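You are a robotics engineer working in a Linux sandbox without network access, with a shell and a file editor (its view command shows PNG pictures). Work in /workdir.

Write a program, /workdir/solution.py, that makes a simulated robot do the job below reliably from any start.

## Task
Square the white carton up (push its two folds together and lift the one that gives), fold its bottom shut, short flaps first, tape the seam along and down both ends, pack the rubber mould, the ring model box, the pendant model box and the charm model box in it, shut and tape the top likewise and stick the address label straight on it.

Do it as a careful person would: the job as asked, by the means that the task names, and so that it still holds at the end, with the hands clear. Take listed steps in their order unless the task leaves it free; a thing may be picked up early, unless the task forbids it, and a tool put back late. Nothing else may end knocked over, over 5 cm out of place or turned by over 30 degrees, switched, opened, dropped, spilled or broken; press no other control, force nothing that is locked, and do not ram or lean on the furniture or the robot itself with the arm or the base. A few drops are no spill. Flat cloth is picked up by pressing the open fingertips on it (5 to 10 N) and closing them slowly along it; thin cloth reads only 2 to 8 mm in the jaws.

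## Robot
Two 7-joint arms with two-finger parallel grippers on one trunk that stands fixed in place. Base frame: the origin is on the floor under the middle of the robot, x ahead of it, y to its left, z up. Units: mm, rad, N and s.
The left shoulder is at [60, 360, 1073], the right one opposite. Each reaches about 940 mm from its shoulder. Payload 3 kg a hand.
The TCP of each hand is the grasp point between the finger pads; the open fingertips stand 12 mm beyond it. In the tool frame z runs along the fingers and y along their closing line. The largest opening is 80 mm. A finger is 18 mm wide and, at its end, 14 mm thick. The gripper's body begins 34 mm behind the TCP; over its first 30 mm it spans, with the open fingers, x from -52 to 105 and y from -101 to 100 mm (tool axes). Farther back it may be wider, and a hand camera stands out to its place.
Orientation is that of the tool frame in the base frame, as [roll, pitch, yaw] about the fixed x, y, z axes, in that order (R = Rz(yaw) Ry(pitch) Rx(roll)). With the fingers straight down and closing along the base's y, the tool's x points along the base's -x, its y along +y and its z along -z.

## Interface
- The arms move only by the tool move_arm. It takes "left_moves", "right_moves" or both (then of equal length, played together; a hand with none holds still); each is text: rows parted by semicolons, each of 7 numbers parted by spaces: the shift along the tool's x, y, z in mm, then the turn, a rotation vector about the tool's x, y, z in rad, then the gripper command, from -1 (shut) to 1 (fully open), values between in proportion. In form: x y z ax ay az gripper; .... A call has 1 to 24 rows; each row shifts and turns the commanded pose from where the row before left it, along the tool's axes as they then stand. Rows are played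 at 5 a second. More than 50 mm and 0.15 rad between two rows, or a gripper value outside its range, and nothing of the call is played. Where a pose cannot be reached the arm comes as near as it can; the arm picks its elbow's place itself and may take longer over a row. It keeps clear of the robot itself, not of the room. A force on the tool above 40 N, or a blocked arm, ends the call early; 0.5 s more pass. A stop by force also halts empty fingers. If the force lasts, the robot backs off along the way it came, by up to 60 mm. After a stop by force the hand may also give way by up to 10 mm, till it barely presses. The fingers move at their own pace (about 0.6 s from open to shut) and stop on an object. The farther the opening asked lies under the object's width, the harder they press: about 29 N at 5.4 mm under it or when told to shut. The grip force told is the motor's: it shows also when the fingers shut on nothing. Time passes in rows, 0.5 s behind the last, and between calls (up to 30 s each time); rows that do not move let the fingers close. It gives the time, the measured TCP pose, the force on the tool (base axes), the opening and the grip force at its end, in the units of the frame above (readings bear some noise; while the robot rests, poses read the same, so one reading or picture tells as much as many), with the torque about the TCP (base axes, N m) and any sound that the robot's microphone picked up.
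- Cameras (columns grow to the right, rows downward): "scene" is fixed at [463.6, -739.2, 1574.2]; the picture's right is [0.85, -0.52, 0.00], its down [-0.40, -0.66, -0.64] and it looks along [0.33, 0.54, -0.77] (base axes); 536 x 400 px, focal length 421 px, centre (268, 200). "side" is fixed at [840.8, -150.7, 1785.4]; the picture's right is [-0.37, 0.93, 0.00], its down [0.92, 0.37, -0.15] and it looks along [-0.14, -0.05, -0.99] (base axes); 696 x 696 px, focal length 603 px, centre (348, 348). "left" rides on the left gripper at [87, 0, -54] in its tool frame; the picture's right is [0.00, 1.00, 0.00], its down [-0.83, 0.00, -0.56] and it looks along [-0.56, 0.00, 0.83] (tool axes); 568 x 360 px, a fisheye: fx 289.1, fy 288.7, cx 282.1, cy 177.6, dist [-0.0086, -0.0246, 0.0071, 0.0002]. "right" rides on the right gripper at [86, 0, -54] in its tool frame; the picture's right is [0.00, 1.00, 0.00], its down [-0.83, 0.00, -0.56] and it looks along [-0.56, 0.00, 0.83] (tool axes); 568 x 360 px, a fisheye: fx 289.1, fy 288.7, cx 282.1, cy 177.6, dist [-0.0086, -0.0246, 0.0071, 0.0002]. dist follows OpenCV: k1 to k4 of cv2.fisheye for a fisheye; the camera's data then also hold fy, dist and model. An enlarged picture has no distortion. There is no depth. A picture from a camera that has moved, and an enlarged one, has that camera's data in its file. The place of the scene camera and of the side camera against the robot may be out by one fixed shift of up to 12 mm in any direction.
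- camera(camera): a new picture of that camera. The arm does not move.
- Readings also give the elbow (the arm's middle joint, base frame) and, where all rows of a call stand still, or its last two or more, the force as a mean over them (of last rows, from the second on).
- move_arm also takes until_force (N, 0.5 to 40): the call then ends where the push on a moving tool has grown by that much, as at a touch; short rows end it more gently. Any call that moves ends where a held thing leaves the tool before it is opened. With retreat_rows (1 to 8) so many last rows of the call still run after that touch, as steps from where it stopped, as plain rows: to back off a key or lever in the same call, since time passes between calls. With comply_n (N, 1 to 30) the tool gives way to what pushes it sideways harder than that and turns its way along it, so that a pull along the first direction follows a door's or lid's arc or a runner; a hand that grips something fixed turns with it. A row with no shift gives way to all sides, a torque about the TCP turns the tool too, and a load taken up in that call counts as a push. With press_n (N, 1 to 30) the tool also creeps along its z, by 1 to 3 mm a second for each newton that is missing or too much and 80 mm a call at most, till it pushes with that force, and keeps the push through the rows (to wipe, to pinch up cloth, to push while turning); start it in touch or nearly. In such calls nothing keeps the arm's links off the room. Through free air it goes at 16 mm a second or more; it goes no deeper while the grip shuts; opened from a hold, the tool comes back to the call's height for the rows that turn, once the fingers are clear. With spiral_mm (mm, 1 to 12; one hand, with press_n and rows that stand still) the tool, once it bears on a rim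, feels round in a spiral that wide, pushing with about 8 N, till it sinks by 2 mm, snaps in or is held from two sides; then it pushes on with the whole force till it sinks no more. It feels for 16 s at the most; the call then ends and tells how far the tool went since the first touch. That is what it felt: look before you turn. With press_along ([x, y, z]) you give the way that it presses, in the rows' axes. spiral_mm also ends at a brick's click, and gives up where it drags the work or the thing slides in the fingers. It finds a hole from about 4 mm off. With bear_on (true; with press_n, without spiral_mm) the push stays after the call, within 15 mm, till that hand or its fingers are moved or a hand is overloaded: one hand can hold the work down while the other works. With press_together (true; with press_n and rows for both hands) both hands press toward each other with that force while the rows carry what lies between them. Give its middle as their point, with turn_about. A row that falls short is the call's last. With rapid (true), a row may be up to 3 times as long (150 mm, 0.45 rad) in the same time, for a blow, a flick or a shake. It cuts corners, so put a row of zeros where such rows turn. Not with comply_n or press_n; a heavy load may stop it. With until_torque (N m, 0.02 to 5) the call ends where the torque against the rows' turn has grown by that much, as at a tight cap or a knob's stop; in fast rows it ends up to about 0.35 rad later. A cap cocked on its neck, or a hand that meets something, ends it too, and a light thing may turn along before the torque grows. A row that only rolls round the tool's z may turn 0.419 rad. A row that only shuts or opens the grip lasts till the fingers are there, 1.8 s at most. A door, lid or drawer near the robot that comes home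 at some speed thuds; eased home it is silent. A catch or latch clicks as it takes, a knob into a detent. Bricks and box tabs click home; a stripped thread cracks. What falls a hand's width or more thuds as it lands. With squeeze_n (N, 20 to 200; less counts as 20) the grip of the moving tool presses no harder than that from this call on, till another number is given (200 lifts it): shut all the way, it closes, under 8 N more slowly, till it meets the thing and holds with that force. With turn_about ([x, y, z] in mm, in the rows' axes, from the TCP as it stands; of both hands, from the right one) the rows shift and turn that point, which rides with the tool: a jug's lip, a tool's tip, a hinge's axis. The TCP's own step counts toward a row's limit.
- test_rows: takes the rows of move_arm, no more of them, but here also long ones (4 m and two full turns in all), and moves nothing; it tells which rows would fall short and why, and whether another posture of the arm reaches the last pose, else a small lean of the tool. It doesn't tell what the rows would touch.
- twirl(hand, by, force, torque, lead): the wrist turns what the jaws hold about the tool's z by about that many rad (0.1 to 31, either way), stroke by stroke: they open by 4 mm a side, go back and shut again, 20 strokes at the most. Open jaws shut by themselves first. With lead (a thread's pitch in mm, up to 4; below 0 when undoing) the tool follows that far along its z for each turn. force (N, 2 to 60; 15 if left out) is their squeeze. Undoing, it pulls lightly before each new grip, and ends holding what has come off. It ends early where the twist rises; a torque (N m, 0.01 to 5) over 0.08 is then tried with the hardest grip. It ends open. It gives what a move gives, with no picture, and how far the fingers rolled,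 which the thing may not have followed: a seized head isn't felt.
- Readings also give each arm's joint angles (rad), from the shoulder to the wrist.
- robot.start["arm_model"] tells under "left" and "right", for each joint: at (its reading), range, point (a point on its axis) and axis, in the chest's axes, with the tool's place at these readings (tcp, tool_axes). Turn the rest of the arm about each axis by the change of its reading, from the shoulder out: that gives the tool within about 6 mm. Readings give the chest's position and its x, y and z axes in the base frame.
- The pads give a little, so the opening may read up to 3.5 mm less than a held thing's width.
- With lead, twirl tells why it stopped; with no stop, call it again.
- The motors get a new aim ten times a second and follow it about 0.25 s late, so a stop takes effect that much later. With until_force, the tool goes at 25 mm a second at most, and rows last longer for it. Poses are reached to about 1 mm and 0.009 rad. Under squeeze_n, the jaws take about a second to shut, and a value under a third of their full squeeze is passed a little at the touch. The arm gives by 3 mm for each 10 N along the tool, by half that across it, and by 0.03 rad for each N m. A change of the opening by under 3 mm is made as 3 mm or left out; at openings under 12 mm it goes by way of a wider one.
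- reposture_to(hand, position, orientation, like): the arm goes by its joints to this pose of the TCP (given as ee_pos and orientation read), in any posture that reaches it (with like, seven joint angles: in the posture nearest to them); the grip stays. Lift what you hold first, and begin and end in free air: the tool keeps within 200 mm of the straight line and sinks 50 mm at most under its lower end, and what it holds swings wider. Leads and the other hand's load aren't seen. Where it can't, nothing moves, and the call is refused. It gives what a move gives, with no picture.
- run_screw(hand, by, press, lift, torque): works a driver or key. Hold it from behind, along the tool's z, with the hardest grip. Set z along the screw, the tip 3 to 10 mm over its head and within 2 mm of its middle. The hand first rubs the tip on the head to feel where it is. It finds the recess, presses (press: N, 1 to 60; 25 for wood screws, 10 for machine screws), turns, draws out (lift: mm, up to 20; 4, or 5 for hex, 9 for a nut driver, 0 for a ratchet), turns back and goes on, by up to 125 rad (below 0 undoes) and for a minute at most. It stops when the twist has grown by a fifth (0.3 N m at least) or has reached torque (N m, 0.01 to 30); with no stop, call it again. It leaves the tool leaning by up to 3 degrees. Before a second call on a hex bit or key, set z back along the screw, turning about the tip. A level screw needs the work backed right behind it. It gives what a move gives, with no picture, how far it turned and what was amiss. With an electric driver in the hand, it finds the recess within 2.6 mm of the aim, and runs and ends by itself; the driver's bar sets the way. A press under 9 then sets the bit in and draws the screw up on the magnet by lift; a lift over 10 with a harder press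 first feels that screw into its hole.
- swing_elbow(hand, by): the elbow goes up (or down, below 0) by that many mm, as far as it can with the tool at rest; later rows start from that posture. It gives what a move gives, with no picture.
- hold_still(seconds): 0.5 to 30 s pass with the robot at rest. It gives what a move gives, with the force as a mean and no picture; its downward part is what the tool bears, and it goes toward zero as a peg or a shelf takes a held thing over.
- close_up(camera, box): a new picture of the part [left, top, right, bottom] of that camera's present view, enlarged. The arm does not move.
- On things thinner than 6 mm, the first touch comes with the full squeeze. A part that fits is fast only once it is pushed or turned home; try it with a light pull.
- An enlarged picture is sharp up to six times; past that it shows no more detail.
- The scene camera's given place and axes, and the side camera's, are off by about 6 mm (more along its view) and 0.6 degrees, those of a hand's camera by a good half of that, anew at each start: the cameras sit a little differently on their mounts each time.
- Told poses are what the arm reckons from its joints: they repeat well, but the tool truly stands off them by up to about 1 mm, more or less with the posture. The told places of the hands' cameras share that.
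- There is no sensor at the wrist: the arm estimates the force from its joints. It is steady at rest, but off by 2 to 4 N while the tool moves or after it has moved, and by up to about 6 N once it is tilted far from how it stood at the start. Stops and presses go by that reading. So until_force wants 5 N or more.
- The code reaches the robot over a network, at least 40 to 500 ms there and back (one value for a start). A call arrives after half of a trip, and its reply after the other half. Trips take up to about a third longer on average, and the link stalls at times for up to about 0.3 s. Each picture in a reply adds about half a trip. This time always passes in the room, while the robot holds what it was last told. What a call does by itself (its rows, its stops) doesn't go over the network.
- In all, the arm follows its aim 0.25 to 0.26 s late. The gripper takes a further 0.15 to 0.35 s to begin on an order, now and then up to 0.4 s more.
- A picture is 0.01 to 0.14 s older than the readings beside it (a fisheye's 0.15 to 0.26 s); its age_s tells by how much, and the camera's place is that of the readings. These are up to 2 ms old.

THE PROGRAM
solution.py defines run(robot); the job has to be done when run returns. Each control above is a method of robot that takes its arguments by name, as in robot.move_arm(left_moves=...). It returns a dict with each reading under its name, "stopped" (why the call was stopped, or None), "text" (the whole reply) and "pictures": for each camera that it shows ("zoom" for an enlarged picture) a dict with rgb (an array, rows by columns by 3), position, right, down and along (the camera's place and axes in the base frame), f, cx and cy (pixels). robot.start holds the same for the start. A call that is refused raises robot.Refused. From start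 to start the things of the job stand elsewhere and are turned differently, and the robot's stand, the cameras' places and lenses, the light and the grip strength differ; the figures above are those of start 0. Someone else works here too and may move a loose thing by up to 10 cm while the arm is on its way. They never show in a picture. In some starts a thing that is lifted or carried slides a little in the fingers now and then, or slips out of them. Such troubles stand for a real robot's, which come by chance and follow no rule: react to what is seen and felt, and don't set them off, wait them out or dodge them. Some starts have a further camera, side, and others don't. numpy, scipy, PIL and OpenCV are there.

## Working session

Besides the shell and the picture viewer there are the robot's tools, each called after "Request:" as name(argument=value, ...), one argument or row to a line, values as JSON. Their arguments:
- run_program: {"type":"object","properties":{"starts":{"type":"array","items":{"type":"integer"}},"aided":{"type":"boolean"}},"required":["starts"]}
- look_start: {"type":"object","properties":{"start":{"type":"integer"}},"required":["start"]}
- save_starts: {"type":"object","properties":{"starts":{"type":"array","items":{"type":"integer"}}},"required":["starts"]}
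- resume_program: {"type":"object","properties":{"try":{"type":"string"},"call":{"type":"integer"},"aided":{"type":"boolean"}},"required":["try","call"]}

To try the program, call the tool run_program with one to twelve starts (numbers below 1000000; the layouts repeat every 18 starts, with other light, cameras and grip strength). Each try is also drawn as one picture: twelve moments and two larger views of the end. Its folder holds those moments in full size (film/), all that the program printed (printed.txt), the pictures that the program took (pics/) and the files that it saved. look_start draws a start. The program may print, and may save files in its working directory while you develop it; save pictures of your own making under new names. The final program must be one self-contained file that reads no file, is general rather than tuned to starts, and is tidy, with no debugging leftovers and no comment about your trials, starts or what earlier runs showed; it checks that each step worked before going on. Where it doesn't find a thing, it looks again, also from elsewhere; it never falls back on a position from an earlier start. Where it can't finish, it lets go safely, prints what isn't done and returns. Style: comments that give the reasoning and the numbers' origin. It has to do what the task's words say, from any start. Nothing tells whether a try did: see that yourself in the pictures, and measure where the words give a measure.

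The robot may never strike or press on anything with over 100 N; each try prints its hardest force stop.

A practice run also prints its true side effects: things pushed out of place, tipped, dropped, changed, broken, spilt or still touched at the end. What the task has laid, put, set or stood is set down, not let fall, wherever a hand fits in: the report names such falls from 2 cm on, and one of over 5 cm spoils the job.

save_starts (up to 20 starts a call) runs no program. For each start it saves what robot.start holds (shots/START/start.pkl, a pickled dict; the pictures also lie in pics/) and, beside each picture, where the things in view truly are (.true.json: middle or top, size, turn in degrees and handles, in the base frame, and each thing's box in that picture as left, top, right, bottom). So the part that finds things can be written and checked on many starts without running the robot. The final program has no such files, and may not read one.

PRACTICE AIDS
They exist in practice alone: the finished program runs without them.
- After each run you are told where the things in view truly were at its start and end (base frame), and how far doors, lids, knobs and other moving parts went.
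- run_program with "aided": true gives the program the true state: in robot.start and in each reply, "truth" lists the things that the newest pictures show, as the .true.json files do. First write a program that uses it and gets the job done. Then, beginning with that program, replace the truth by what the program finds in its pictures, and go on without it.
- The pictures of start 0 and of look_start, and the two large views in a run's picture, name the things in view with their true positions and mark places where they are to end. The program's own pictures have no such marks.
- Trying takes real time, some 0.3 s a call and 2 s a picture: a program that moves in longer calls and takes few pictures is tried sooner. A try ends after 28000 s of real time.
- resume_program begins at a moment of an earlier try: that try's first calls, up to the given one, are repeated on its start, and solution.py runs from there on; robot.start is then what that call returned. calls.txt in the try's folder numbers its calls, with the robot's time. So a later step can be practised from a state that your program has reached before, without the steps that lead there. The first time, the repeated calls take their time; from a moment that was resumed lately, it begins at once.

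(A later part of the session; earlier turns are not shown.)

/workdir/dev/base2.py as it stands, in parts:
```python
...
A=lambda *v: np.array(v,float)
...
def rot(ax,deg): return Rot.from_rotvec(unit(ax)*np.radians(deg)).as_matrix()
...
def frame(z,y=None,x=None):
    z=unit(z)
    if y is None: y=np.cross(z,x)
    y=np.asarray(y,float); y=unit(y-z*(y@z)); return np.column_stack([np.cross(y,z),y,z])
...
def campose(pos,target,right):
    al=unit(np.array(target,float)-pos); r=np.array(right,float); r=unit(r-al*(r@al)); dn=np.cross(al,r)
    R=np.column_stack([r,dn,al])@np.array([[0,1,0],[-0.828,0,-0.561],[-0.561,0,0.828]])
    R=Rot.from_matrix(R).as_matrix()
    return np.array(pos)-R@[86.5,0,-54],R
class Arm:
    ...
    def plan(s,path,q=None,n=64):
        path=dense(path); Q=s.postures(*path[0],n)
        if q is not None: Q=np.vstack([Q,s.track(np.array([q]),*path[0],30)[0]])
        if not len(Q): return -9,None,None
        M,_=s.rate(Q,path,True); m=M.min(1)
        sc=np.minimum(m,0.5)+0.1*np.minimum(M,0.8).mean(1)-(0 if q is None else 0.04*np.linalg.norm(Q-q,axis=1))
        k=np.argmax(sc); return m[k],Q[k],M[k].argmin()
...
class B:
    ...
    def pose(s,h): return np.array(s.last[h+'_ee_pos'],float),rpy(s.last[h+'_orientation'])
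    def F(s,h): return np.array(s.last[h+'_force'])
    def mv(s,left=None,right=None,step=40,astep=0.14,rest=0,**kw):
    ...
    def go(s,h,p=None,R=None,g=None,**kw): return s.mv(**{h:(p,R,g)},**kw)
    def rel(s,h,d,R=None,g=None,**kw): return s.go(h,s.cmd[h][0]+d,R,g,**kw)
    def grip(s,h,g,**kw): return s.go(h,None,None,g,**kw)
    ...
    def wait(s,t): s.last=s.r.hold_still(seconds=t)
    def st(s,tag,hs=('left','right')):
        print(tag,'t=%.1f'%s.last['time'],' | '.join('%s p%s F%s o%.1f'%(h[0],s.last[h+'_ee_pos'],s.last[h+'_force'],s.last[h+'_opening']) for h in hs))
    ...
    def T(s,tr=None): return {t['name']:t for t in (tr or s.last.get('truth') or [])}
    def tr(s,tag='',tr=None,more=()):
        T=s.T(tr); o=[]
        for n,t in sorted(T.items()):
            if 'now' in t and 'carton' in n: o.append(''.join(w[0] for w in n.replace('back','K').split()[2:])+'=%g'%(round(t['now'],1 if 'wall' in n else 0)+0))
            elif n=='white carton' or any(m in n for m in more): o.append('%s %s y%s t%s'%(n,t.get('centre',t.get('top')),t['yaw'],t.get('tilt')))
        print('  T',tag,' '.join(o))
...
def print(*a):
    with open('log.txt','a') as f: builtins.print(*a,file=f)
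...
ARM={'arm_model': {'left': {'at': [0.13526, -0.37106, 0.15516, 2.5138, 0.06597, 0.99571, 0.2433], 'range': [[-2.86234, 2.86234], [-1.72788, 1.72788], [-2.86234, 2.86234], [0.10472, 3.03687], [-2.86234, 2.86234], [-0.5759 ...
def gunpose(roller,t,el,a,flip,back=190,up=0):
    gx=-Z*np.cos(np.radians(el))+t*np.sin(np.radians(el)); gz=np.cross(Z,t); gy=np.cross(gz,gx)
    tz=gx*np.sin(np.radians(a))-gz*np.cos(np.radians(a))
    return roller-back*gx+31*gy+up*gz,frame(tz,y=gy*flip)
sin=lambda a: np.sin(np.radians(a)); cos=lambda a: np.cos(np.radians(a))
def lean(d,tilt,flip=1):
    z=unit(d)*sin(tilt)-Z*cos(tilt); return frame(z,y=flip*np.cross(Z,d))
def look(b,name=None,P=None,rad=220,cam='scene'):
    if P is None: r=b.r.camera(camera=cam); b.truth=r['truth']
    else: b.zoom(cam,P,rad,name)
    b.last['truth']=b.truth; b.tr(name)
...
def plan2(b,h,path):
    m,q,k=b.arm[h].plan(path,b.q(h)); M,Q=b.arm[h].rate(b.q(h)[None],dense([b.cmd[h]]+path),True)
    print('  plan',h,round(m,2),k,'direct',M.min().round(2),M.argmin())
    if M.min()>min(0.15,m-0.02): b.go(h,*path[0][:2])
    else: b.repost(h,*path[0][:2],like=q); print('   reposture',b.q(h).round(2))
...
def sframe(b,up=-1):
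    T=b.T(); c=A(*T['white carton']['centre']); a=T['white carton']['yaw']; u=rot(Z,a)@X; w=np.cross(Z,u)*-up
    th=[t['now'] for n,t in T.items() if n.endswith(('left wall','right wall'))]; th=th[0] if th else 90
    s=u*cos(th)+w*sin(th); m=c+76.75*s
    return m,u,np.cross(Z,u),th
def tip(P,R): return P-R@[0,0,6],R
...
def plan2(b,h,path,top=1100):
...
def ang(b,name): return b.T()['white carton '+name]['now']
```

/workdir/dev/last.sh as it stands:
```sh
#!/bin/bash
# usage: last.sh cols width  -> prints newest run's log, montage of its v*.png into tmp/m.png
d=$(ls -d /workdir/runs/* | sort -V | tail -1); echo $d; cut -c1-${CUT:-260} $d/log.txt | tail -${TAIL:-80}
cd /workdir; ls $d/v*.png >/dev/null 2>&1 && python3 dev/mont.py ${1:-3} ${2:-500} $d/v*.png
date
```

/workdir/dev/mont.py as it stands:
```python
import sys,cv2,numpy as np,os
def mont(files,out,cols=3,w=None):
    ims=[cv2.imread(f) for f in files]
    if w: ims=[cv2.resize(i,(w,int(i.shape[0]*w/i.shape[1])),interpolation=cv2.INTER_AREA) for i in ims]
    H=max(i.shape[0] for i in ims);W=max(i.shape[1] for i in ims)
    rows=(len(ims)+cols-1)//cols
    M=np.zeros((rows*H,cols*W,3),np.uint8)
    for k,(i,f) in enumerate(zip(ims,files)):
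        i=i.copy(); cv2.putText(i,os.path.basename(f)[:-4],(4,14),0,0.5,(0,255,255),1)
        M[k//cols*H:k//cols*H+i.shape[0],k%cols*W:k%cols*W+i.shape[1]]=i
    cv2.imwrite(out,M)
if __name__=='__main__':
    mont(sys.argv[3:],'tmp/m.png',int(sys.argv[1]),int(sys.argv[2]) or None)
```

```bash
cd /workdir; CUT=160 dev/last.sh 4 400
```

```text
/workdir/runs/033_start13
  T None white carton [514.0, -212.0, 864.0] y-20.0 t90 Kbf=-4 Kw=92.7 fbf=0 ftf=0 lbf=106 lw=87.3 rbf=108 rtf=0 rw=87.3
[ 543.61828875 -141.19520163  864.        ] [ 0.93969262 -0.34202014  0.        ] 87.3
free t=187.1 l p[575.5, -55.3, 1003.2] F[1.4, 1.3, 2.5] o70.0 | r p[530.5, -178.7, 907.7] F[-1.0, 1.1, 4.4] o80.0
78 t=188.0 l p[575.3, -54.8, 999.3] F[1.2, 0.6, 3.9] o70.0
76 t=188.8 l p[575.2, -55.3, 997.9] F[2.9, 2.3, 5.6] o70.0
74 t=189.7 l p[575.2, -55.0, 997.5] F[2.2, 2.9, 8.0] o70.0
72 t=190.5 l p[575.2, -54.6, 996.9] F[2.1, 3.6, 11.7] o70.0
70 t=191.3 l p[575.5, -54.9, 995.9] F[2.5, 3.5, 14.1] o70.0
0 t=192.4 l p[573.7, -59.4, 995.7] F[0.8, 4.5, 11.0] o70.0 | r p[530.4, -179.0, 907.7] F[-0.9, 0.4, 4.2] o80.0
  T  white carton [514.0, -212.0, 864.0] y-20.0 t90 Kbf=0 Kw=92.7 fbf=0 ftf=0 lbf=106 lw=87.3 rbf=108 rtf=0 rw=87.3
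4 t=193.4 l p[572.2, -63.9, 995.5] F[1.5, 4.1, 12.8] o70.0 | r p[530.4, -179.1, 907.7] F[-1.0, 0.0, 4.1] o80.0
  T  white carton [514.0, -213.0, 864.0] y-20.0 t90 Kbf=4 Kw=92.7 fbf=0 ftf=0 lbf=106 lw=87.3 rbf=108 rtf=0 rw=87.3
8 t=194.5 l p[570.5, -68.4, 995.3] F[1.1, 2.4, 15.3] o70.0 | r p[530.4, -179.1, 907.7] F[-1.0, 0.3, 4.1] o80.0
  T  white carton [514.0, -213.0, 864.0] y-20.0 t90 Kbf=8 Kw=92.7 fbf=0 ftf=0 lbf=106 lw=87.3 rbf=108 rtf=0 rw=87.3
12 t=195.5 l p[568.8, -72.9, 994.0] F[3.4, 6.7, 15.3] o70.0 | r p[530.4, -179.1, 907.7] F[-1.1, 0.2, 4.2] o80.0
  T  white carton [514.0, -213.0, 864.0] y-20.0 t90 Kbf=11 Kw=92.7 fbf=0 ftf=1 lbf=106 lw=87.3 rbf=108 rtf=0 rw=87.3
16 t=196.6 l p[567.5, -76.6, 993.5] F[2.4, 5.8, 14.3] o70.0 | r p[530.5, -179.2, 907.6] F[-1.2, 0.0, 4.3] o80.0
  T  white carton [514.0, -213.0, 864.0] y-20.0 t90 Kbf=14 Kw=92.7 fbf=0 ftf=1 lbf=106 lw=87.3 rbf=108 rtf=0 rw=87.3
20 t=197.6 l p[565.7, -82.0, 991.7] F[1.0, 5.7, 14.7] o70.0 | r p[530.5, -179.2, 907.6] F[-1.1, -0.1, 4.1] o80.0
  T  white carton [514.0, -213.0, 864.0] y-20.0 t90 Kbf=19 Kw=92.7 fbf=0 ftf=1 lbf=106 lw=87.3 rbf=108 rtf=0 rw=87.3
24 t=198.7 l p[564.0, -86.2, 989.7] F[2.5, 3.7, 12.6] o70.0 | r p[530.5, -179.2, 907.6] F[-1.4, 0.3, 4.3] o80.0
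  T  white carton [514.0, -213.0, 864.0] y-20.0 t90 Kbf=23 Kw=92.7 fbf=0 ftf=1 lbf=106 lw=87.3 rbf=108 rtf=0 rw=87.3
28 t=199.7 l p[562.7, -90.4, 987.3] F[3.0, 3.2, 12.0] o70.0 | r p[530.5, -179.2, 907.6] F[-1.4, 0.4, 4.3] o80.0
  T  white carton [514.0, -213.0, 864.0] y-20.0 t90 Kbf=27 Kw=92.7 fbf=0 ftf=1 lbf=106 lw=87.3 rbf=108 rtf=0 rw=87.3
32 t=200.8 l p[561.2, -94.4, 984.5] F[2.5, 3.5, 11.3] o70.0 | r p[530.6, -179.2, 907.6] F[-1.3, 0.1, 4.3] o80.0
  T  white carton [514.0, -213.0, 864.0] y-20.0 t90 Kbf=31 Kw=92.7 fbf=0 ftf=1 lbf=106 lw=87.3 rbf=108 rtf=0 rw=87.3
36 t=201.9 l p[559.8, -98.8, 980.6] F[3.0, 3.4, 10.7] o70.0 | r p[530.6, -179.2, 907.5] F[-1.3, 0.3, 4.4] o80.0
  T  white carton [514.0, -213.0, 864.0] y-20.0 t90 Kbf=36 Kw=92.7 fbf=0 ftf=1 lbf=106 lw=87.3 rbf=108 rtf=0 rw=87.3
40 t=202.9 l p[558.2, -102.6, 977.4] F[2.4, 3.3, 10.7] o70.0 | r p[530.6, -179.2, 907.5] F[-1.4, -0.1, 4.2] o80.0
  T  white carton [514.0, -213.0, 864.0] y-20.0 t90 Kbf=40 Kw=92.7 fbf=0 ftf=1 lbf=106 lw=87.3 rbf=108 rtf=0 rw=87.3
  T two white carton [514.0, -213.0, 864.0] y-20.0 t90 Kbf=40 Kw=92.7 fbf=0 ftf=1 lbf=106 lw=87.3 rbf=108 rtf=0 rw=87.3
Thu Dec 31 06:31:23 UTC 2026
```

```bash
cd /workdir; tail -1 runs/033*/calls.txt
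cat > dev/e1.py <<'E'
def run(robot):
    b=B(robot); look(b,cam='side'); m,u,w,th=sframe(b); print(m,u,th)
    H=m+48*Z
    def edge(d,a,r): 
        R=lean(d,45,1); e=lambda a: Z*cos(a)+d*sin(a)
        return H-76.7*d+r*e(a)-9*e(max(a,45))+9*e(45)+Z*np.interp(a,[45,90],[0,1])-R@[0,0,13],R
    b.rel('right',130*Z,step=15); b.rel('right',-100*w+40*Z); b.tr('out')
    for a0,a1 in((40,60),(60,80),(80,90),(90,95)):
        b.mv(left=[edge(-w,k,70) for k in np.linspace(a0,a1,5)],step=8); b.st(a1,['left']); b.tr()
    b.mv(left=[edge(-w,k,72) for k in range(90,20,-10)]+[edge(-w,20,120),edge(-w,-30,200)]); b.tr('rel')
    b.go('right',*edge(w,-20,200),70) if 0 else None
    plan2(b,'right',[edge(w,0,130),edge(w,0,70),edge(w,90,70)]); b.grip('right',70); b.go('right',*edge(w,0,82)); b.go('right',*edge(w,0,70),step=4); b.st('edge',['right'])
    for a0,a1 in((0,20),(20,40),(40,60),(60,80),(80,95)):
        b.mv(right=[edge(w,k,70) for k in np.linspace(a0,a1,6)],step=8); b.st(a1,['right']); b.tr()
        assert ang(b,'front bottom flap')>a1-15
    b.mv(right=[edge(w,k,72) for k in range(90,20,-10)]+[edge(w,20,120),edge(w,-40,300)]); look(b,'rel',H,cam='side'); m,u,w,th=sframe(b); H=m+48*Z
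    R=lean(u,35,1); P=H-60*u
    plan2(b,'left',[tip(P+100*Z,R),tip(P,R)]); b.grip('left',60)
    for z in(40,20,12,9):
        b.go('left',*tip(P+z*Z,R),step=8); b.st(z,['left']); b.tr()
    look(b,'shut',H,cam='side'); look(b,'shut',H)
E
cat dev/base2.py dev/e1.py > solution.py
```

```text
119 203.6 s camera
```

Request:
resume_program(
  try="033_start13",
  call=119,
  aided=true,
)

```text
start 13: the program ran to its end; ended at 252 s after 32 calls; force stops 0; side effects: pc carton back bottom is still touched; pc carton front bottom is still touched; picture: runs/034_start13/film.png
truly, at the start (base frame, mm): white carton middle [541.0, -111.0, 742.0], turned -96.0 degrees; rubber mould middle [510.0, 80.0, 750.0], turned 19.0 degrees; white carton inside top [500.0, -107.0, 818.0], turned -96.0 degrees; ring model box middle [417.0, 76.0, 758.0], turned 2.0 degrees; pendant model box middle [506.0, 281.0, 755.0], turned 59.0 degrees; charm model box middle [623.0, 258.0, 755.0], turned -105.0 degrees; address label middle [719.0, 113.0, 815.0], turned -61.0 degrees; white carton left wall middle [544.0, -81.0, 748.0], turned to 2.0 degrees (shut 90.0, open 0.0); white carton back wall middle [526.0, -261.0, 751.0], turned to 178.0 degrees (shut 90.0, open 0.0); white carton front top flap middle [627.0, -120.0, 742.0], turned to 0.0 degrees (shut 90.0, open 0.0); white carton left top flap middle [626.0, -90.0, 748.0], turned to 0.0 degrees (shut 90.0, open 0.0); white carton back top flap middle [612.0, -269.0, 751.0], turned to 0.0 degrees (shut 90.0, open 0.0); white carton front bottom flap middle [456.0, -103.0, 742.0], turned to 0.0 degrees (shut 90.0, open 0.0); white carton left bottom flap middle [462.0, -73.0, 748.0], turned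 to 0.0 degrees (shut 90.0, open 0.0); white carton back bottom flap middle [440.0, -252.0, 751.0], turned to 0.0 degrees (shut 90.0, open 0.0); white carton right wall middle [523.0, -291.0, 744.0], turned to 2.0 degrees (shut 90.0, open 0.0)
truly, at the end (base frame, mm): white carton middle [512.0, -210.0, 864.0], turned -20.0 degrees; rubber mould middle [510.0, 80.0, 750.0], turned 19.0 degrees; white carton inside top [539.0, -138.0, 906.0], turned -20.0 degrees; ring model box middle [417.0, 76.0, 758.0], turned 2.0 degrees; pendant model box middle [506.0, 281.0, 755.0], turned 59.0 degrees; charm model box middle [623.0, 258.0, 755.0], turned -105.0 degrees; address label middle [719.0, 113.0, 815.0], turned -61.0 degrees; white carton left bottom flap middle [476.0, -115.0, 908.0], turned to 89.6 degrees (shut 90.0, open 0.0); white carton front bottom flap middle [526.0, -174.0, 913.0], turned to 88.6 degrees (shut 90.0, open 0.0); white carton back bottom flap middle [555.0, -102.0, 913.0], turned to 88.6 degrees (shut 90.0, open 0.0); white carton left wall middle [440.0, -101.0, 864.0], turned to 88.8 degrees (shut 90.0, open 0.0); white carton back wall middle [569.0, -67.0, 864.0], turned to 91.2 degrees (shut 90.0, open 0.0); white carton right bottom flap middle [605.0, -162.0, 908.0], turned to 89.6 degrees (shut 90.0, open 0.0); white carton left top flap middle [440.0, -101.0, 782.0], turned to -0.9 degrees (shut 90.0, open 0.0); white carton front top flap middle [513.0, -209.0, 778.0], turned to 0.6 degrees (shut 90.0, open 0.0); white carton back top flap middle [569.0, -67.0, 778.0], turned to -0.1 degrees (shut 90.0, open 0.0)
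truly, parts that move: white carton left wall turns from 90 (shut) to 0 (open) degrees: 2 at the start, 2 to 89.5 on the way, 88.8 at the end; white carton back wall turns from 90 (shut) to 0 (open) degrees: 178 at the start, 90.5 to 178 on the way, 91.2 at the end; white carton front top flap turns from 90 (shut) to 0 (open) degrees: 0 at the start, -3.4 to 1.6 on the way, 0.6 at the end; white carton left top flap turns from 90 (shut) to 0 (open) degrees: 0 at the start, -0.9 to 0 on the way, -0.9 at the end; white carton back top flap turns from 90 (shut) to 0 (open) degrees: 0 at the start, -0.4 to 3.1 on the way, -0.1 at the end; white carton front bottom flap turns from 90 (shut) to 0 (open) degrees: 0 at the start, -0.2 to 90.3 on the way, 88.6 at the end; white carton left bottom flap turns from 90 (shut) to 0 (open) degrees: 0 at the start, 0 to 105.7 on the way, 89.6 at the end; white carton back bottom flap turns from 90 (shut) to 0 (open) degrees: 0 at the start, -4.5 to 90.3 on the way, 88.6 at the end
```

```bash
cd /workdir; CUT=160 dev/last.sh 4 400
```

```text
/workdir/runs/034_start13
  T None white carton [514.0, -213.0, 864.0] y-20.0 t90 Kbf=40 Ktf=1 Kw=92.7 fbf=0 ftf=1 lbf=106 ltf=-1 lw=87.3 rbf=108 rtf=0
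[ 543.61828875 -142.19520163  864.        ] [ 0.93969262 -0.34202014  0.        ] 87.3
  T out white carton [513.0, -214.0, 864.0] y-20.0 t90 Kbf=39 Ktf=0 Kw=92.6 fbf=0 ftf=1 lbf=83 ltf=-1 lw=87.4 rbf=88 rtf=0
60 t=209.4 l p[552.4, -117.0, 960.1] F[0.5, 1.9, 9.4] o70.0
  T  white carton [513.0, -214.0, 864.0] y-20.0 t90 Kbf=59 Ktf=0 Kw=92.6 fbf=0 ftf=2 lbf=86 ltf=-1 lw=87.4 rbf=89 rtf=0
80 t=211.1 l p[549.9, -123.7, 939.2] F[2.8, 3.7, 8.3] o70.0
  T  white carton [513.0, -213.0, 864.0] y-20.0 t90 Kbf=80 Ktf=0 Kw=92.6 fbf=0 ftf=1 lbf=89 ltf=-1 lw=87.4 rbf=90 rtf=0
90 t=212.7 l p[549.7, -124.5, 928.9] F[1.8, 1.8, 9.3] o70.0
  T  white carton [514.0, -213.0, 864.0] y-20.0 t90 Kbf=90 Ktf=0 Kw=92.6 fbf=0 ftf=1 lbf=90 ltf=-1 lw=87.4 rbf=90 rtf=0
95 t=214.3 l p[549.6, -124.6, 928.4] F[-0.3, 3.5, 20.0] o70.0
  T  white carton [514.0, -213.0, 864.0] y-20.0 t90 Kbf=90 Ktf=0 Kw=92.6 fbf=0 ftf=1 lbf=90 ltf=-1 lw=87.4 rbf=90 rtf=0
  T rel white carton [512.0, -215.0, 864.0] y-20.0 t90 Kbf=47 Ktf=0 Kw=92.6 fbf=0 ftf=1 lbf=84 ltf=-1 lw=87.4 rbf=89 rtf=0
  plan right 0.66 7 direct 0.66 7
edge t=224.3 r p[514.9, -223.1, 996.4] F[-2.0, -0.8, 12.2] o70.0
20 t=226.2 r p[523.0, -201.7, 992.0] F[-1.0, -3.2, 12.0] o70.0
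  T  white carton [515.0, -209.0, 864.0] y-20.0 t90 Kbf=44 Ktf=3 Kw=91.5 fbf=17 ftf=-3 lbf=85 ltf=-1 lw=88.5 rbf=88 rtf=0
40 t=228.1 r p[530.7, -181.3, 977.1] F[-1.2, -2.3, 5.6] o70.0
  T  white carton [515.0, -208.0, 864.0] y-21.0 t90 Kbf=44 Ktf=3 Kw=90.5 fbf=37 ftf=-3 lbf=86 ltf=-1 lw=89.5 rbf=87 rtf=0
60 t=230.0 r p[534.9, -167.7, 960.6] F[-1.0, -1.7, 5.1] o70.0
  T  white carton [514.0, -208.0, 864.0] y-21.0 t90 Kbf=44 Ktf=2 Kw=90.5 fbf=57 ftf=-3 lbf=88 ltf=-1 lw=89.5 rbf=87 rtf=0
80 t=231.8 r p[537.0, -160.9, 939.8] F[-2.4, -1.2, 4.6] o70.0
  T  white carton [513.0, -210.0, 864.0] y-21.0 t90 Kbf=44 Ktf=1 Kw=90.7 fbf=80 ftf=-1 lbf=89 ltf=-1 lw=89.3 rbf=89 rtf=0
95 t=233.7 r p[537.9, -160.1, 928.5] F[-1.2, 0.0, 14.0] o70.0
  T  white carton [513.0, -210.0, 864.0] y-21.0 t90 Kbf=44 Ktf=0 Kw=90.7 fbf=90 ftf=-1 lbf=90 ltf=-1 lw=89.3 rbf=90 rtf=0
  T rel white carton [513.0, -208.0, 864.0] y-20.0 t90 Kbf=44 Ktf=1 Kw=91.3 fbf=45 lbf=88 ltf=-1 lw=88.7 rbf=88 rtf=0 rw=88.7
  plan left 0.43 6 direct -1.0 11
   reposture [ 0.13 -0.06  0.75  1.98 -0.4   0.71  0.78]
40 t=248.6 l p[480.8, -113.9, 958.3] F[1.4, 1.4, 6.9] o60.0
  T  white carton [513.0, -209.0, 864.0] y-20.0 t90 Kbf=58 Ktf=0 Kw=91.1 fbf=59 ftf=0 lbf=88 ltf=-1 lw=88.9 rbf=88 rw=88.9
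20 t=249.8 l p[480.5, -115.0, 940.1] F[1.4, 2.2, 9.8] o59.6
  T  white carton [513.0, -210.0, 864.0] y-20.0 t90 Kbf=77 Ktf=0 Kw=91.2 fbf=77 ftf=0 lbf=89 ltf=-1 lw=88.8 rbf=89 rw=88.8
12 t=250.7 l p[481.0, -114.6, 932.9] F[1.4, -0.3, 10.3] o59.2
  T  white carton [513.0, -210.0, 864.0] y-20.0 t90 Kbf=85 Ktf=0 Kw=91.2 fbf=85 ftf=0 lbf=90 ltf=-1 lw=88.8 rbf=90 rw=88.8
9 t=251.5 l p[480.8, -115.2, 930.4] F[2.3, 0.9, 12.9] o59.2
  T  white carton [512.0, -210.0, 864.0] y-20.0 t90 Kbf=89 Ktf=0 Kw=91.2 fbf=89 ftf=1 lbf=90 ltf=-1 lw=88.8 rbf=90 rw=88.8
  T shut white carton [512.0, -210.0, 864.0] y-20.0 t90 Kbf=89 Ktf=0 Kw=91.2 fbf=89 ftf=1 lbf=90 ltf=-1 lw=88.8 rbf=90
  T shut white carton [512.0, -210.0, 864.0] y-20.0 t90 Kbf=89 Ktf=0 Kw=91.2 fbf=89 ftf=1 lbf=90 ltf=-1 lw=88.8 rbf=90
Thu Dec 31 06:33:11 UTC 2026
```

View /workdir/tmp/m.png

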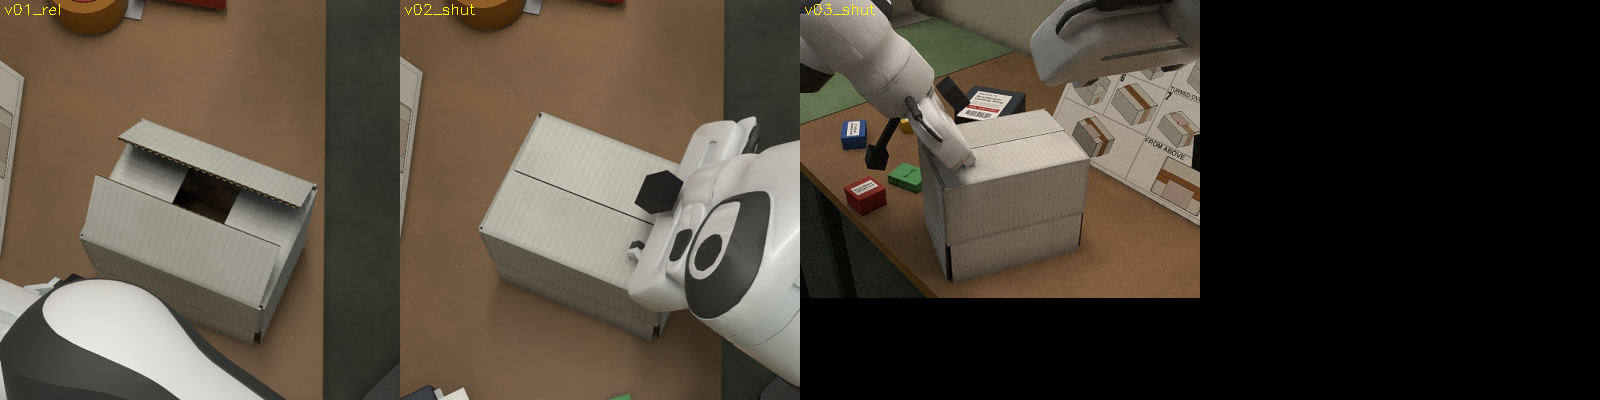

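```bash
cd /workdir; tail -1 runs/034*/calls.txt
cat > tmp/k2.py <<'E'
import sys; sys.path.insert(0,'dev')
from base2 import *
from builtins import print
arm=Arm(ARM,'right')
t=rot(Z,160)@X
for top in(914,840):
  for c in((540,-138),(600,-138),(660,-138),(540,-230),(600,-230),(660,-230)):
    c=A(*c,top); o=[]
    for a,flip in((0,1),(0,-1),(20,-1),(20,1)):
        path=[gunpose(c+t*s+Z*z,t,el,a,flip,182) for s,z,el in((-150,50,40),(-119,-50,40),(-119,12,25),(105,12,-20),(119,-40,-50),(119,-75,-50),(119,-75,-30),(170,20,-30))]
        m,q,k=arm.plan(path,n=100); o.append('%5.2f(%s)'%(m,k))
    print(c,*o)
E
python3 tmp/k2.py
```

```text
151 252.2 s close_up
[ 540. -138.  914.]  0.02(3) -0.08(3) -0.13(4) -0.13(4)
[ 600. -138.  914.]  0.22(6)  0.09(3)  0.04(4) -0.00(6)
[ 660. -138.  914.] -0.12(6) -1.00(11) -9.00(None) -9.00(None)
[ 540. -230.  914.] -0.17(3) -0.22(3) -0.12(3) -0.14(3)
[ 600. -230.  914.]  0.12(3) -0.02(6) -2.86(3) -9.00(None)
[ 660. -230.  914.] -9.00(None) -9.00(None) -9.00(None) -9.00(None)
[ 540. -138.  840.]  0.02(3) -0.14(3) -0.21(4) -0.12(4)
[ 600. -138.  840.]  0.31(3)  0.09(6) -0.05(4)  0.04(4)
[ 660. -138.  840.] -9.00(None) -9.00(None) -9.00(None) -9.00(None)
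[ 540. -230.  840.] -0.10(3) -0.30(3) -0.19(1) -0.19(6)
[ 600. -230.  840.]  0.12(3) -0.09(3) -0.11(3) -0.10(3)
[ 660. -230.  840.] -9.00(None) -9.00(None) -9.00(None) -9.00(None)
```

```bash
cd /workdir; cat >> dev/base2.py <<'E'
def gunrep(b,tag,M,t):
    p,R=b.pose('right'); F=b.F('right'); g=b.T().get('red tape gun'); n=np.cross(Z,t); gx=-R[:,0]; ro=p+182*gx-31*R[:,1]-M; s=''
    if g:
        d=R.T@(A(*g['centre'])-p); h=R.T@(A(*g['handles'][0])-p); s='gun %s %s'%(d.round(0),h.round(0))
    c=b.T().get('white carton')
    print(tag,'ro',A(ro@t,ro@n,ro[2]).round(1),'el %.0f'%np.degrees(np.arctan2(gx@t,-gx[2])),'F',A(F@t,F@n,F[2]).round(1),'Mn %.2f'%(A(*b.last['right_moment'])@n),'o',b.last['right_opening'],'L',b.F('left').round(0),s,c and (c['centre'],c['yaw'],c['tilt']),[x for x in b.T().values() if 'tape' in x['name'] and 'gun' not in x['name']] or '')
E
cat > dev/e1.py <<'E'
def run(robot):
    b=B(robot)
    G=A(680,-521,769); Rg=rot(Z,-9); gx,gy,gz=Rg.T
    R=frame(-gz,y=gy); p=G+Rg@[141.5-182,-19.5,0]
    t=rot(Z,160)@X; M=A(540.5,-138.5,914); gp=lambda s,z,el: gunpose(M+t*s+Z*z,t,el,0,1,182)
    plan2(b,'right',[(p+120*Z,R),(p,R)]); b.go('right',p,R,60); b.grip('right',0); b.st('grip',['right']); b.rel('right',150*Z,step=20); b.go('right',A(560,-480,1150),step=25)
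    path=[gp(*k) for k in((-150,110,30),(-150,50,40),(-119,-50,40),(-119,12,25),(105,12,-20),(119,-40,-50),(119,-75,-50))]
    plan2(b,'right',path); b.go('right',*gp(-140,-55,40),step=20); b.wait(1); look(b,'pre',M-100*t,cam='side'); gunrep(b,'free',M,t)
    for s in(-124,-121,-119,-117,-115,-113):
        b.go('right',*gp(s,-55,40),step=5,rest=2); gunrep(b,s,M,t)
    for z in(-40,-25,-10,0):
        b.go('right',*gp(-113,z,40),step=5); gunrep(b,z,M,t)
    look(b,'wall',M-100*t,130)
    for a in(30,60,90):
        b.go('right',*gp(-107-8*cos(a),8*sin(a),40-a/6),step=5); gunrep(b,a,M,t)
    for s in(-90,-70,-50,-30):
        b.go('right',*gp(s,8,25),step=5); gunrep(b,s,M,t)
    look(b,'top',M-100*t,130); look(b,'top',M-100*t,130,'side')
E
cat dev/base2.py dev/e1.py > solution.py
```

```text
(no output)
```

Request:
resume_program(
  try="034_start13",
  call=151,
  aided=true,
)

```text
start 13: the program ran to its end; ended at 302 s after 34 calls; force stops 0; side effects: pc carton back bottom is still touched; pc carton front bottom is still touched; pc gun is still touched; picture: runs/035_start13/film.png
truly, at the start (base frame, mm): white carton middle [541.0, -111.0, 742.0], turned -96.0 degrees; rubber mould middle [510.0, 80.0, 750.0], turned 19.0 degrees; white carton inside top [500.0, -107.0, 818.0], turned -96.0 degrees; ring model box middle [417.0, 76.0, 758.0], turned 2.0 degrees; pendant model box middle [506.0, 281.0, 755.0], turned 59.0 degrees; charm model box middle [623.0, 258.0, 755.0], turned -105.0 degrees; address label middle [719.0, 113.0, 815.0], turned -61.0 degrees; white carton left wall middle [544.0, -81.0, 748.0], turned to 2.0 degrees (shut 90.0, open 0.0); white carton back wall middle [526.0, -261.0, 751.0], turned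 to 178.0 degrees (shut 90.0, open 0.0); white carton front top flap middle [627.0, -120.0, 742.0], turned to 0.0 degrees (shut 90.0, open 0.0); white carton left top flap middle [626.0, -90.0, 748.0], turned to 0.0 degrees (shut 90.0, open 0.0); white carton back top flap middle [612.0, -269.0, 751.0], turned to 0.0 degrees (shut 90.0, open 0.0); white carton front bottom flap middle [456.0, -103.0, 742.0], turned to 0.0 degrees (shut 90.0, open 0.0); white carton left bottom flap middle [462.0, -73.0, 748.0], turned to 0.0 degrees (shut 90.0, open 0.0); white carton back bottom flap middle [440.0, -252.0, 751.0], turned to 0.0 degrees (shut 90.0, open 0.0); white carton right wall middle [523.0, -291.0, 744.0], turned to 2.0 degrees (shut 90.0, open 0.0)
truly, at the end (base frame, mm): white carton middle [510.0, -209.0, 864.0], turned -20.0 degrees; rubber mould middle [510.0, 80.0, 750.0], turned 19.0 degrees; white carton inside top [535.0, -137.0, 906.0], turned -20.0 degrees; ring model box middle [417.0, 76.0, 758.0], turned 2.0 degrees; pendant model box middle [506.0, 281.0, 755.0], turned 59.0 degrees; charm model box middle [623.0, 258.0, 755.0], turned -105.0 degrees; address label middle [719.0, 113.0, 815.0], turned -61.0 degrees; white carton front bottom flap middle [522.0, -173.0, 912.0], turned to 89.8 degrees (shut 90.0, open 0.0); red tape gun middle [688.0, -196.0, 1028.0], turned -33.0 degrees; white carton back bottom flap middle [551.0, -101.0, 912.0], turned to 89.9 degrees (shut 90.0, open 0.0); white carton left wall middle [436.0, -101.0, 864.0], turned to 88.7 degrees (shut 90.0, open 0.0); white carton back wall middle [564.0, -65.0, 864.0], turned to 91.3 degrees (shut 90.0, open 0.0); white carton right bottom flap middle [602.0, -160.0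, 908.0], turned to 89.7 degrees (shut 90.0, open 0.0); white carton left top flap middle [436.0, -101.0, 782.0], turned to -0.9 degrees (shut 90.0, open 0.0); white carton front top flap middle [510.0, -208.0, 778.0], turned to 0.9 degrees (shut 90.0, open 0.0); white carton back top flap middle [564.0, -65.0, 778.0], turned to -0.5 degrees (shut 90.0, open 0.0)
truly, parts that move: white carton left wall turns from 90 (shut) to 0 (open) degrees: 2 at the start, 2 to 89.5 on the way, 88.7 at the end; white carton back wall turns from 90 (shut) to 0 (open) degrees: 178 at the start, 90.5 to 178 on the way, 91.3 at the end; white carton front top flap turns from 90 (shut) to 0 (open) degrees: 0 at the start, -3.4 to 1.6 on the way, 0.9 at the end; white carton left top flap turns from 90 (shut) to 0 (open) degrees: 0 at the start, -0.9 to 0 on the way, -0.9 at the end; white carton back top flap turns from 90 (shut) to 0 (open) degrees: 0 at the start, -0.5 to 3.1 on the way, -0.5 at the end; white carton front bottom flap turns from 90 (shut) to 0 (open) degrees: 0 at the start, -0.2 to 90.3 on the way, 89.8 at the end; white carton left bottom flap turns from 90 (shut) to 0 (open) degrees: 0 at the start, 0 to 105.7 on the way, 89.7 at the end; white carton back bottom flap turns from 90 (shut) to 0 (open) degrees: 0 at the start, 0 to 90.3 on the way, 89.9 at the end
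```

```bash
cd /workdir; CUT=200 dev/last.sh 4 400
```

```text
/workdir/runs/035_start13
  plan right 0.76 7 direct 0.77 9
grip t=260.3 r p[635.2, -534.8, 768.8] F[-0.9, -0.1, -0.3] o22.0
  plan right 0.03 3 direct -0.11 3
   reposture [-0.92  0.79  1.22  1.6   1.06  0.83  1.72]
  T pre white carton [512.0, -210.0, 864.0] y-20.0 t90 Kbf=90 Kw=91.2 fbf=90 ftf=1 lbf=90 ltf=-1 lw=88.8 rbf=90
free ro [-137.8    1.3  -54.6] el 40 F [ 0.   1.4 -4. ] Mn -0.14 o 22.0 L [ 3. -1. 11.] gun [-43.  17.  -1.] [50.  0. -0.] ([512.0, -210.0, 864.0], -20.0, 90) 
-124 ro [-124.     1.1  -55.3] el 40 F [-3.1  0.4 -5.1] Mn 0.26 o 22.0 L [ 2. -0. 11.] gun [-43.  17.  -1.] [50.  0. -1.] ([512.0, -210.0, 864.0], -20.0, 90) 
-121 ro [-123.1    1.5  -56.6] el 39 F [-5.8  0.1 -4.7] Mn 0.58 o 22.0 L [ 1.  1. 11.] gun [-42.  17.  -1.] [51.  0. -0.] ([512.0, -210.0, 864.0], -20.0, 90) 
-119 ro [-122.1    1.6  -57.5] el 39 F [-7.7  0.5 -4.8] Mn 0.78 o 22.0 L [-0.  2. 11.] gun [-43.  18.  -1.] [51.  0. -1.] ([512.0, -210.0, 864.0], -20.0, 90) 
-117 ro [-120.5    1.5  -57.7] el 39 F [-8.3  0.6 -5.1] Mn 0.86 o 22.2 L [-1.  2. 11.] gun [-42.  18.  -1.] [50. -0. -1.] ([511.0, -210.0, 864.0], -20.0, 90) 
-115 ro [-119.6    1.8  -58.3] el 39 F [-8.8  0.4 -4.9] Mn 0.86 o 22.4 L [-1.  2. 11.] gun [-42.  19.  -1.] [51. -1. -1.] ([511.0, -210.0, 864.0], -20.0, 90) 
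-113 ro [-118.1    2.   -58.1] el 38 F [-9.2  0.5 -4.8] Mn 1.01 o 22.4 L [-2.  3. 11.] gun [-43.  19.  -1.] [50. -1. -0.] ([511.0, -210.0, 864.0], -20.0, 90) 
-40 ro [-116.4    1.7  -43.4] el 39 F [-7.1  0.5 -6.4] Mn 0.87 o 22.6 L [-1.  3. 11.] gun [-42.  20.  -1.] [50. -2. -1.] ([511.0, -210.0, 864.0], -20.0, 90) 
   ! heard : rip
-25 ro [-116.     1.8  -28. ] el 39 F [-5.7  0.9 -7.3] Mn 0.76 o 22.6 L [-1.  2. 11.] gun [-42.  20.  -1.] [50. -3. -0.] ([511.0, -210.0, 864.0], -20.0, 90) 
-10 ro [-115.9    1.2  -14.2] el 39 F [-5.5  1.3 -6.3] Mn 0.78 o 22.6 L [-1.  2. 11.] gun [-42.  20.  -1.] [50. -3. -1.] ([511.0, -210.0, 864.0], -20.0, 90) 
   ! heard : rip
0 ro [-116.1    1.9   -3.4] el 39 F [-5.7  1.1 -5.6] Mn 0.80 o 22.6 L [-1.  2. 10.] gun [-42.  19.  -1.] [50. -2. -1.] ([511.0, -210.0, 864.0], -20.0, 90) 
  T wall white carton [511.0, -210.0, 864.0] y-20.0 t90 Kbf=90 Ktf=0 Kw=91.3 fbf=90 ftf=1 ltf=-1 lw=88.7 rbf=90
30 ro [-115.7    1.2    2.4] el 34 F [-3.3  1.6 -4.8] Mn 0.42 o 22.6 L [-0.  2. 10.] gun [-42.  20.  -1.] [50. -3. -1.] ([511.0, -210.0, 864.0], -20.0, 90) 
60 ro [-113.5    1.5    6.6] el 29 F [-4.9  0.6 -3.6] Mn 0.45 o 22.6 L [-1.  2. 11.] gun [-42.  19.  -1.] [50. -2. -1.] ([511.0, -210.0, 864.0], -20.0, 90) 
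   ! heard : rip
90 ro [-112.1    1.3    7.3] el 24 F [-8.4  1.4 -1. ] Mn 0.68 o 22.6 L [-1.  2. 11.] gun [-42.  19.  -1.] [50. -3. -0.] ([511.0, -210.0, 864.0], -20.0, 90) 
   ! heard : rip
-90 ro [-96.4   1.6   5.1] el 23 F [-7.2  1.4 -6.5] Mn 1.06 o 24.8 L [-2.  3. 11.] gun [-40.  24.  -1.] [50. -8. -1.] ([511.0, -210.0, 864.0], -20.0, 90) 
-70 ro [-78.6   1.3   4.7] el 23 F [-8.9  2.5 -3.9] Mn 1.30 o 27.2 L [-2.  2. 11.] gun [-39.  28.  -2.] [ 47. -12.  -0.] ([511.0, -210.0, 864.0], -20.0, 90) 
   ! heard : rip
-50 ro [-59.7   1.5   4.5] el 22 F [-9.6  2.3 -4. ] Mn 1.43 o 29.8 L [-2.  2. 10.] gun [-38.  32.  -1.] [ 44. -16.  -1.] ([511.0, -209.0, 864.0], -20.0, 90) 
-30 ro [-42.    1.5   2.9] el 22 F [-11.1   2.4  -5.4] Mn 1.81 o 32.4 L [-5.  3. 11.] gun [-36.  36.  -1.] [ 41. -19.  -1.] ([510.0, -209.0, 864.0], -20.0, 90) 
  T top white carton [510.0, -209.0, 864.0] y-20.0 t90 Kbf=90 Ktf=0 Kw=91.3 fbf=90 ftf=1 ltf=-1 lw=88.7 rbf=90
  T top white carton [510.0, -209.0, 864.0] y-20.0 t90 Kbf=90 Ktf=0 Kw=91.3 fbf=90 ftf=1 ltf=-1 lw=88.7 rbf=90
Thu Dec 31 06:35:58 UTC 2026
```

View /workdir/tmp/m.png

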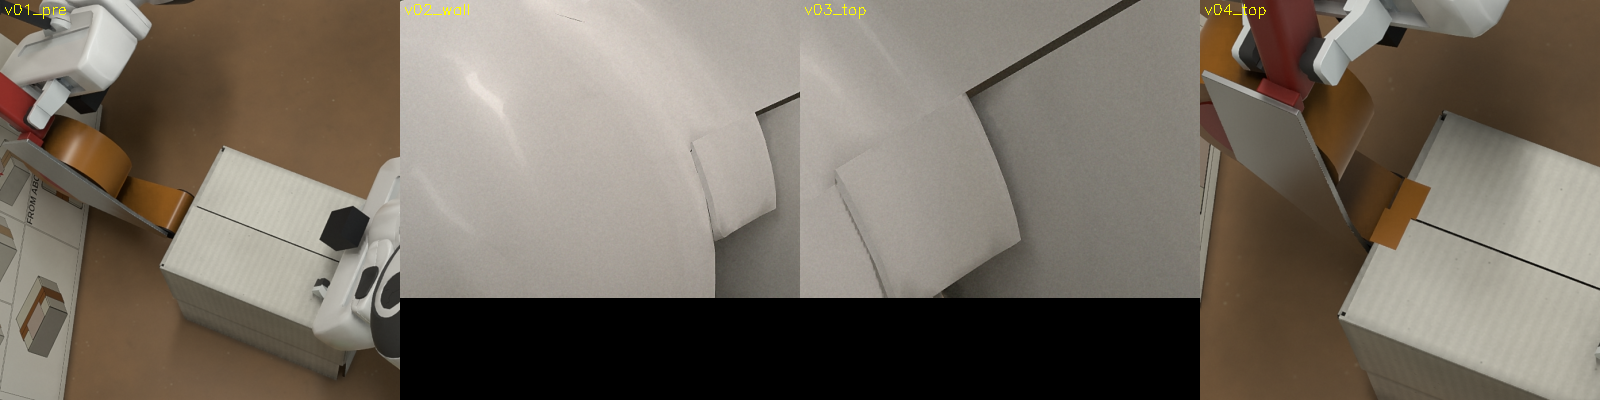

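```bash
cd /workdir; sed -n '152,$p' runs/035*/calls.txt | tr '\n' ';' | sed 's/ s move_arm//g'; ls runs/035*/film; python3 dev/mont.py 2 700 runs/035*/v04_top.png runs/035*/v01_pre.png
```

```text
152 255.5;153 257.4;154 258.6;155 260.3;156 262.7;157 265.3;158 266.6;159 271.2 s reposture_to;160 272.1;161 274.8;162 276.4 s hold_still;163 276.5 s camera;164 276.8 s close_up;165 278.7;166 279.9;167 281.2;168 282.4;169 283.7;170 285.0;171 286.2;172 287.5;173 288.8;174 289.8;175 289.9 s camera;176 290.2 s close_up;177 291.7;178 293.3;179 295.0;180 296.4;181 298.1;182 299.5;183 301.2;184 301.3 s close_up;185 301.5 s close_up;00_203s.png
01_214s.png
02_214s.png
03_226s.png
04_239s.png
05_252s.png
06_252s.png
07_265s.png
08_280s.png
09_290s.png
10_290s.png
11_302s.png
```

View /workdir/tmp/m.png

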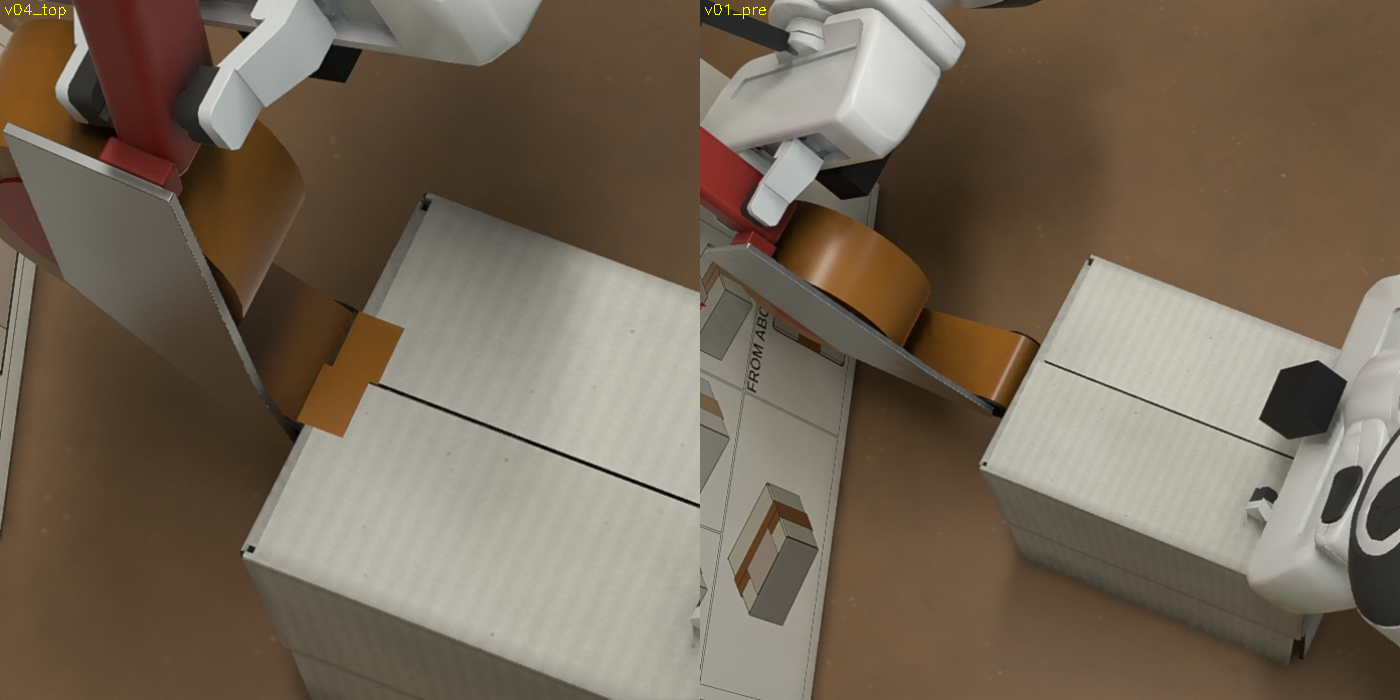

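```bash
cd /workdir
sed -i 's/return roller-back\*gx+31\*gy/return roller-back*gx+33.5*gy/; s/ro=p+182\*gx-31\*R/ro=p+184.5*gx-33.5*R/' dev/base2.py
cat > dev/e1.py <<'E'
def run(robot):
    b=B(robot); look(b,cam='side')
    t=rot(Z,160)@X; M=A(539,-137.5,914); gp=lambda s,z,el: gunpose(M+t*s+Z*z,t,el,0,1,184.5); n=np.cross(Z,t)
    for s in(-128,-125,-123,-121,-119,-117):
        b.go('right',*gp(s,-55,40),step=5,rest=2); gunrep(b,s,M,t)
    for z in(-30,-5):
        b.go('right',*gp(-117,z,40),step=5); gunrep(b,z,M,t)
    for s,z,el in((-118,5,38),(-114,11,35),(-108,13,30),(-100,11,25),(-90,9,20),(-70,9,20),(-50,9,20)):
        b.go('right',*gp(s,z,el),step=5); gunrep(b,s,M,t)
    look(b,'top',M-100*t,130,'side')
    b.rel('left',30*Z,step=5); b.tr('left up'); gunrep(b,s,M,t); b.rel('left',60*Z+40*t); 
    p,R=campose(M-300*n+100*Z,M-20*Z,-t*1); 
    b.rel('left',-250*n)
    for s,z,el in((-20,9,10),(20,9,0),(60,9,-15),(95,9,-25)):
        b.go('right',*gp(s,z,el),step=8); gunrep(b,s,M,t); b.tr()
    look(b,'top',M,150,'side')
E
cat dev/base2.py dev/e1.py > solution.py
```

```text
(no output)
```

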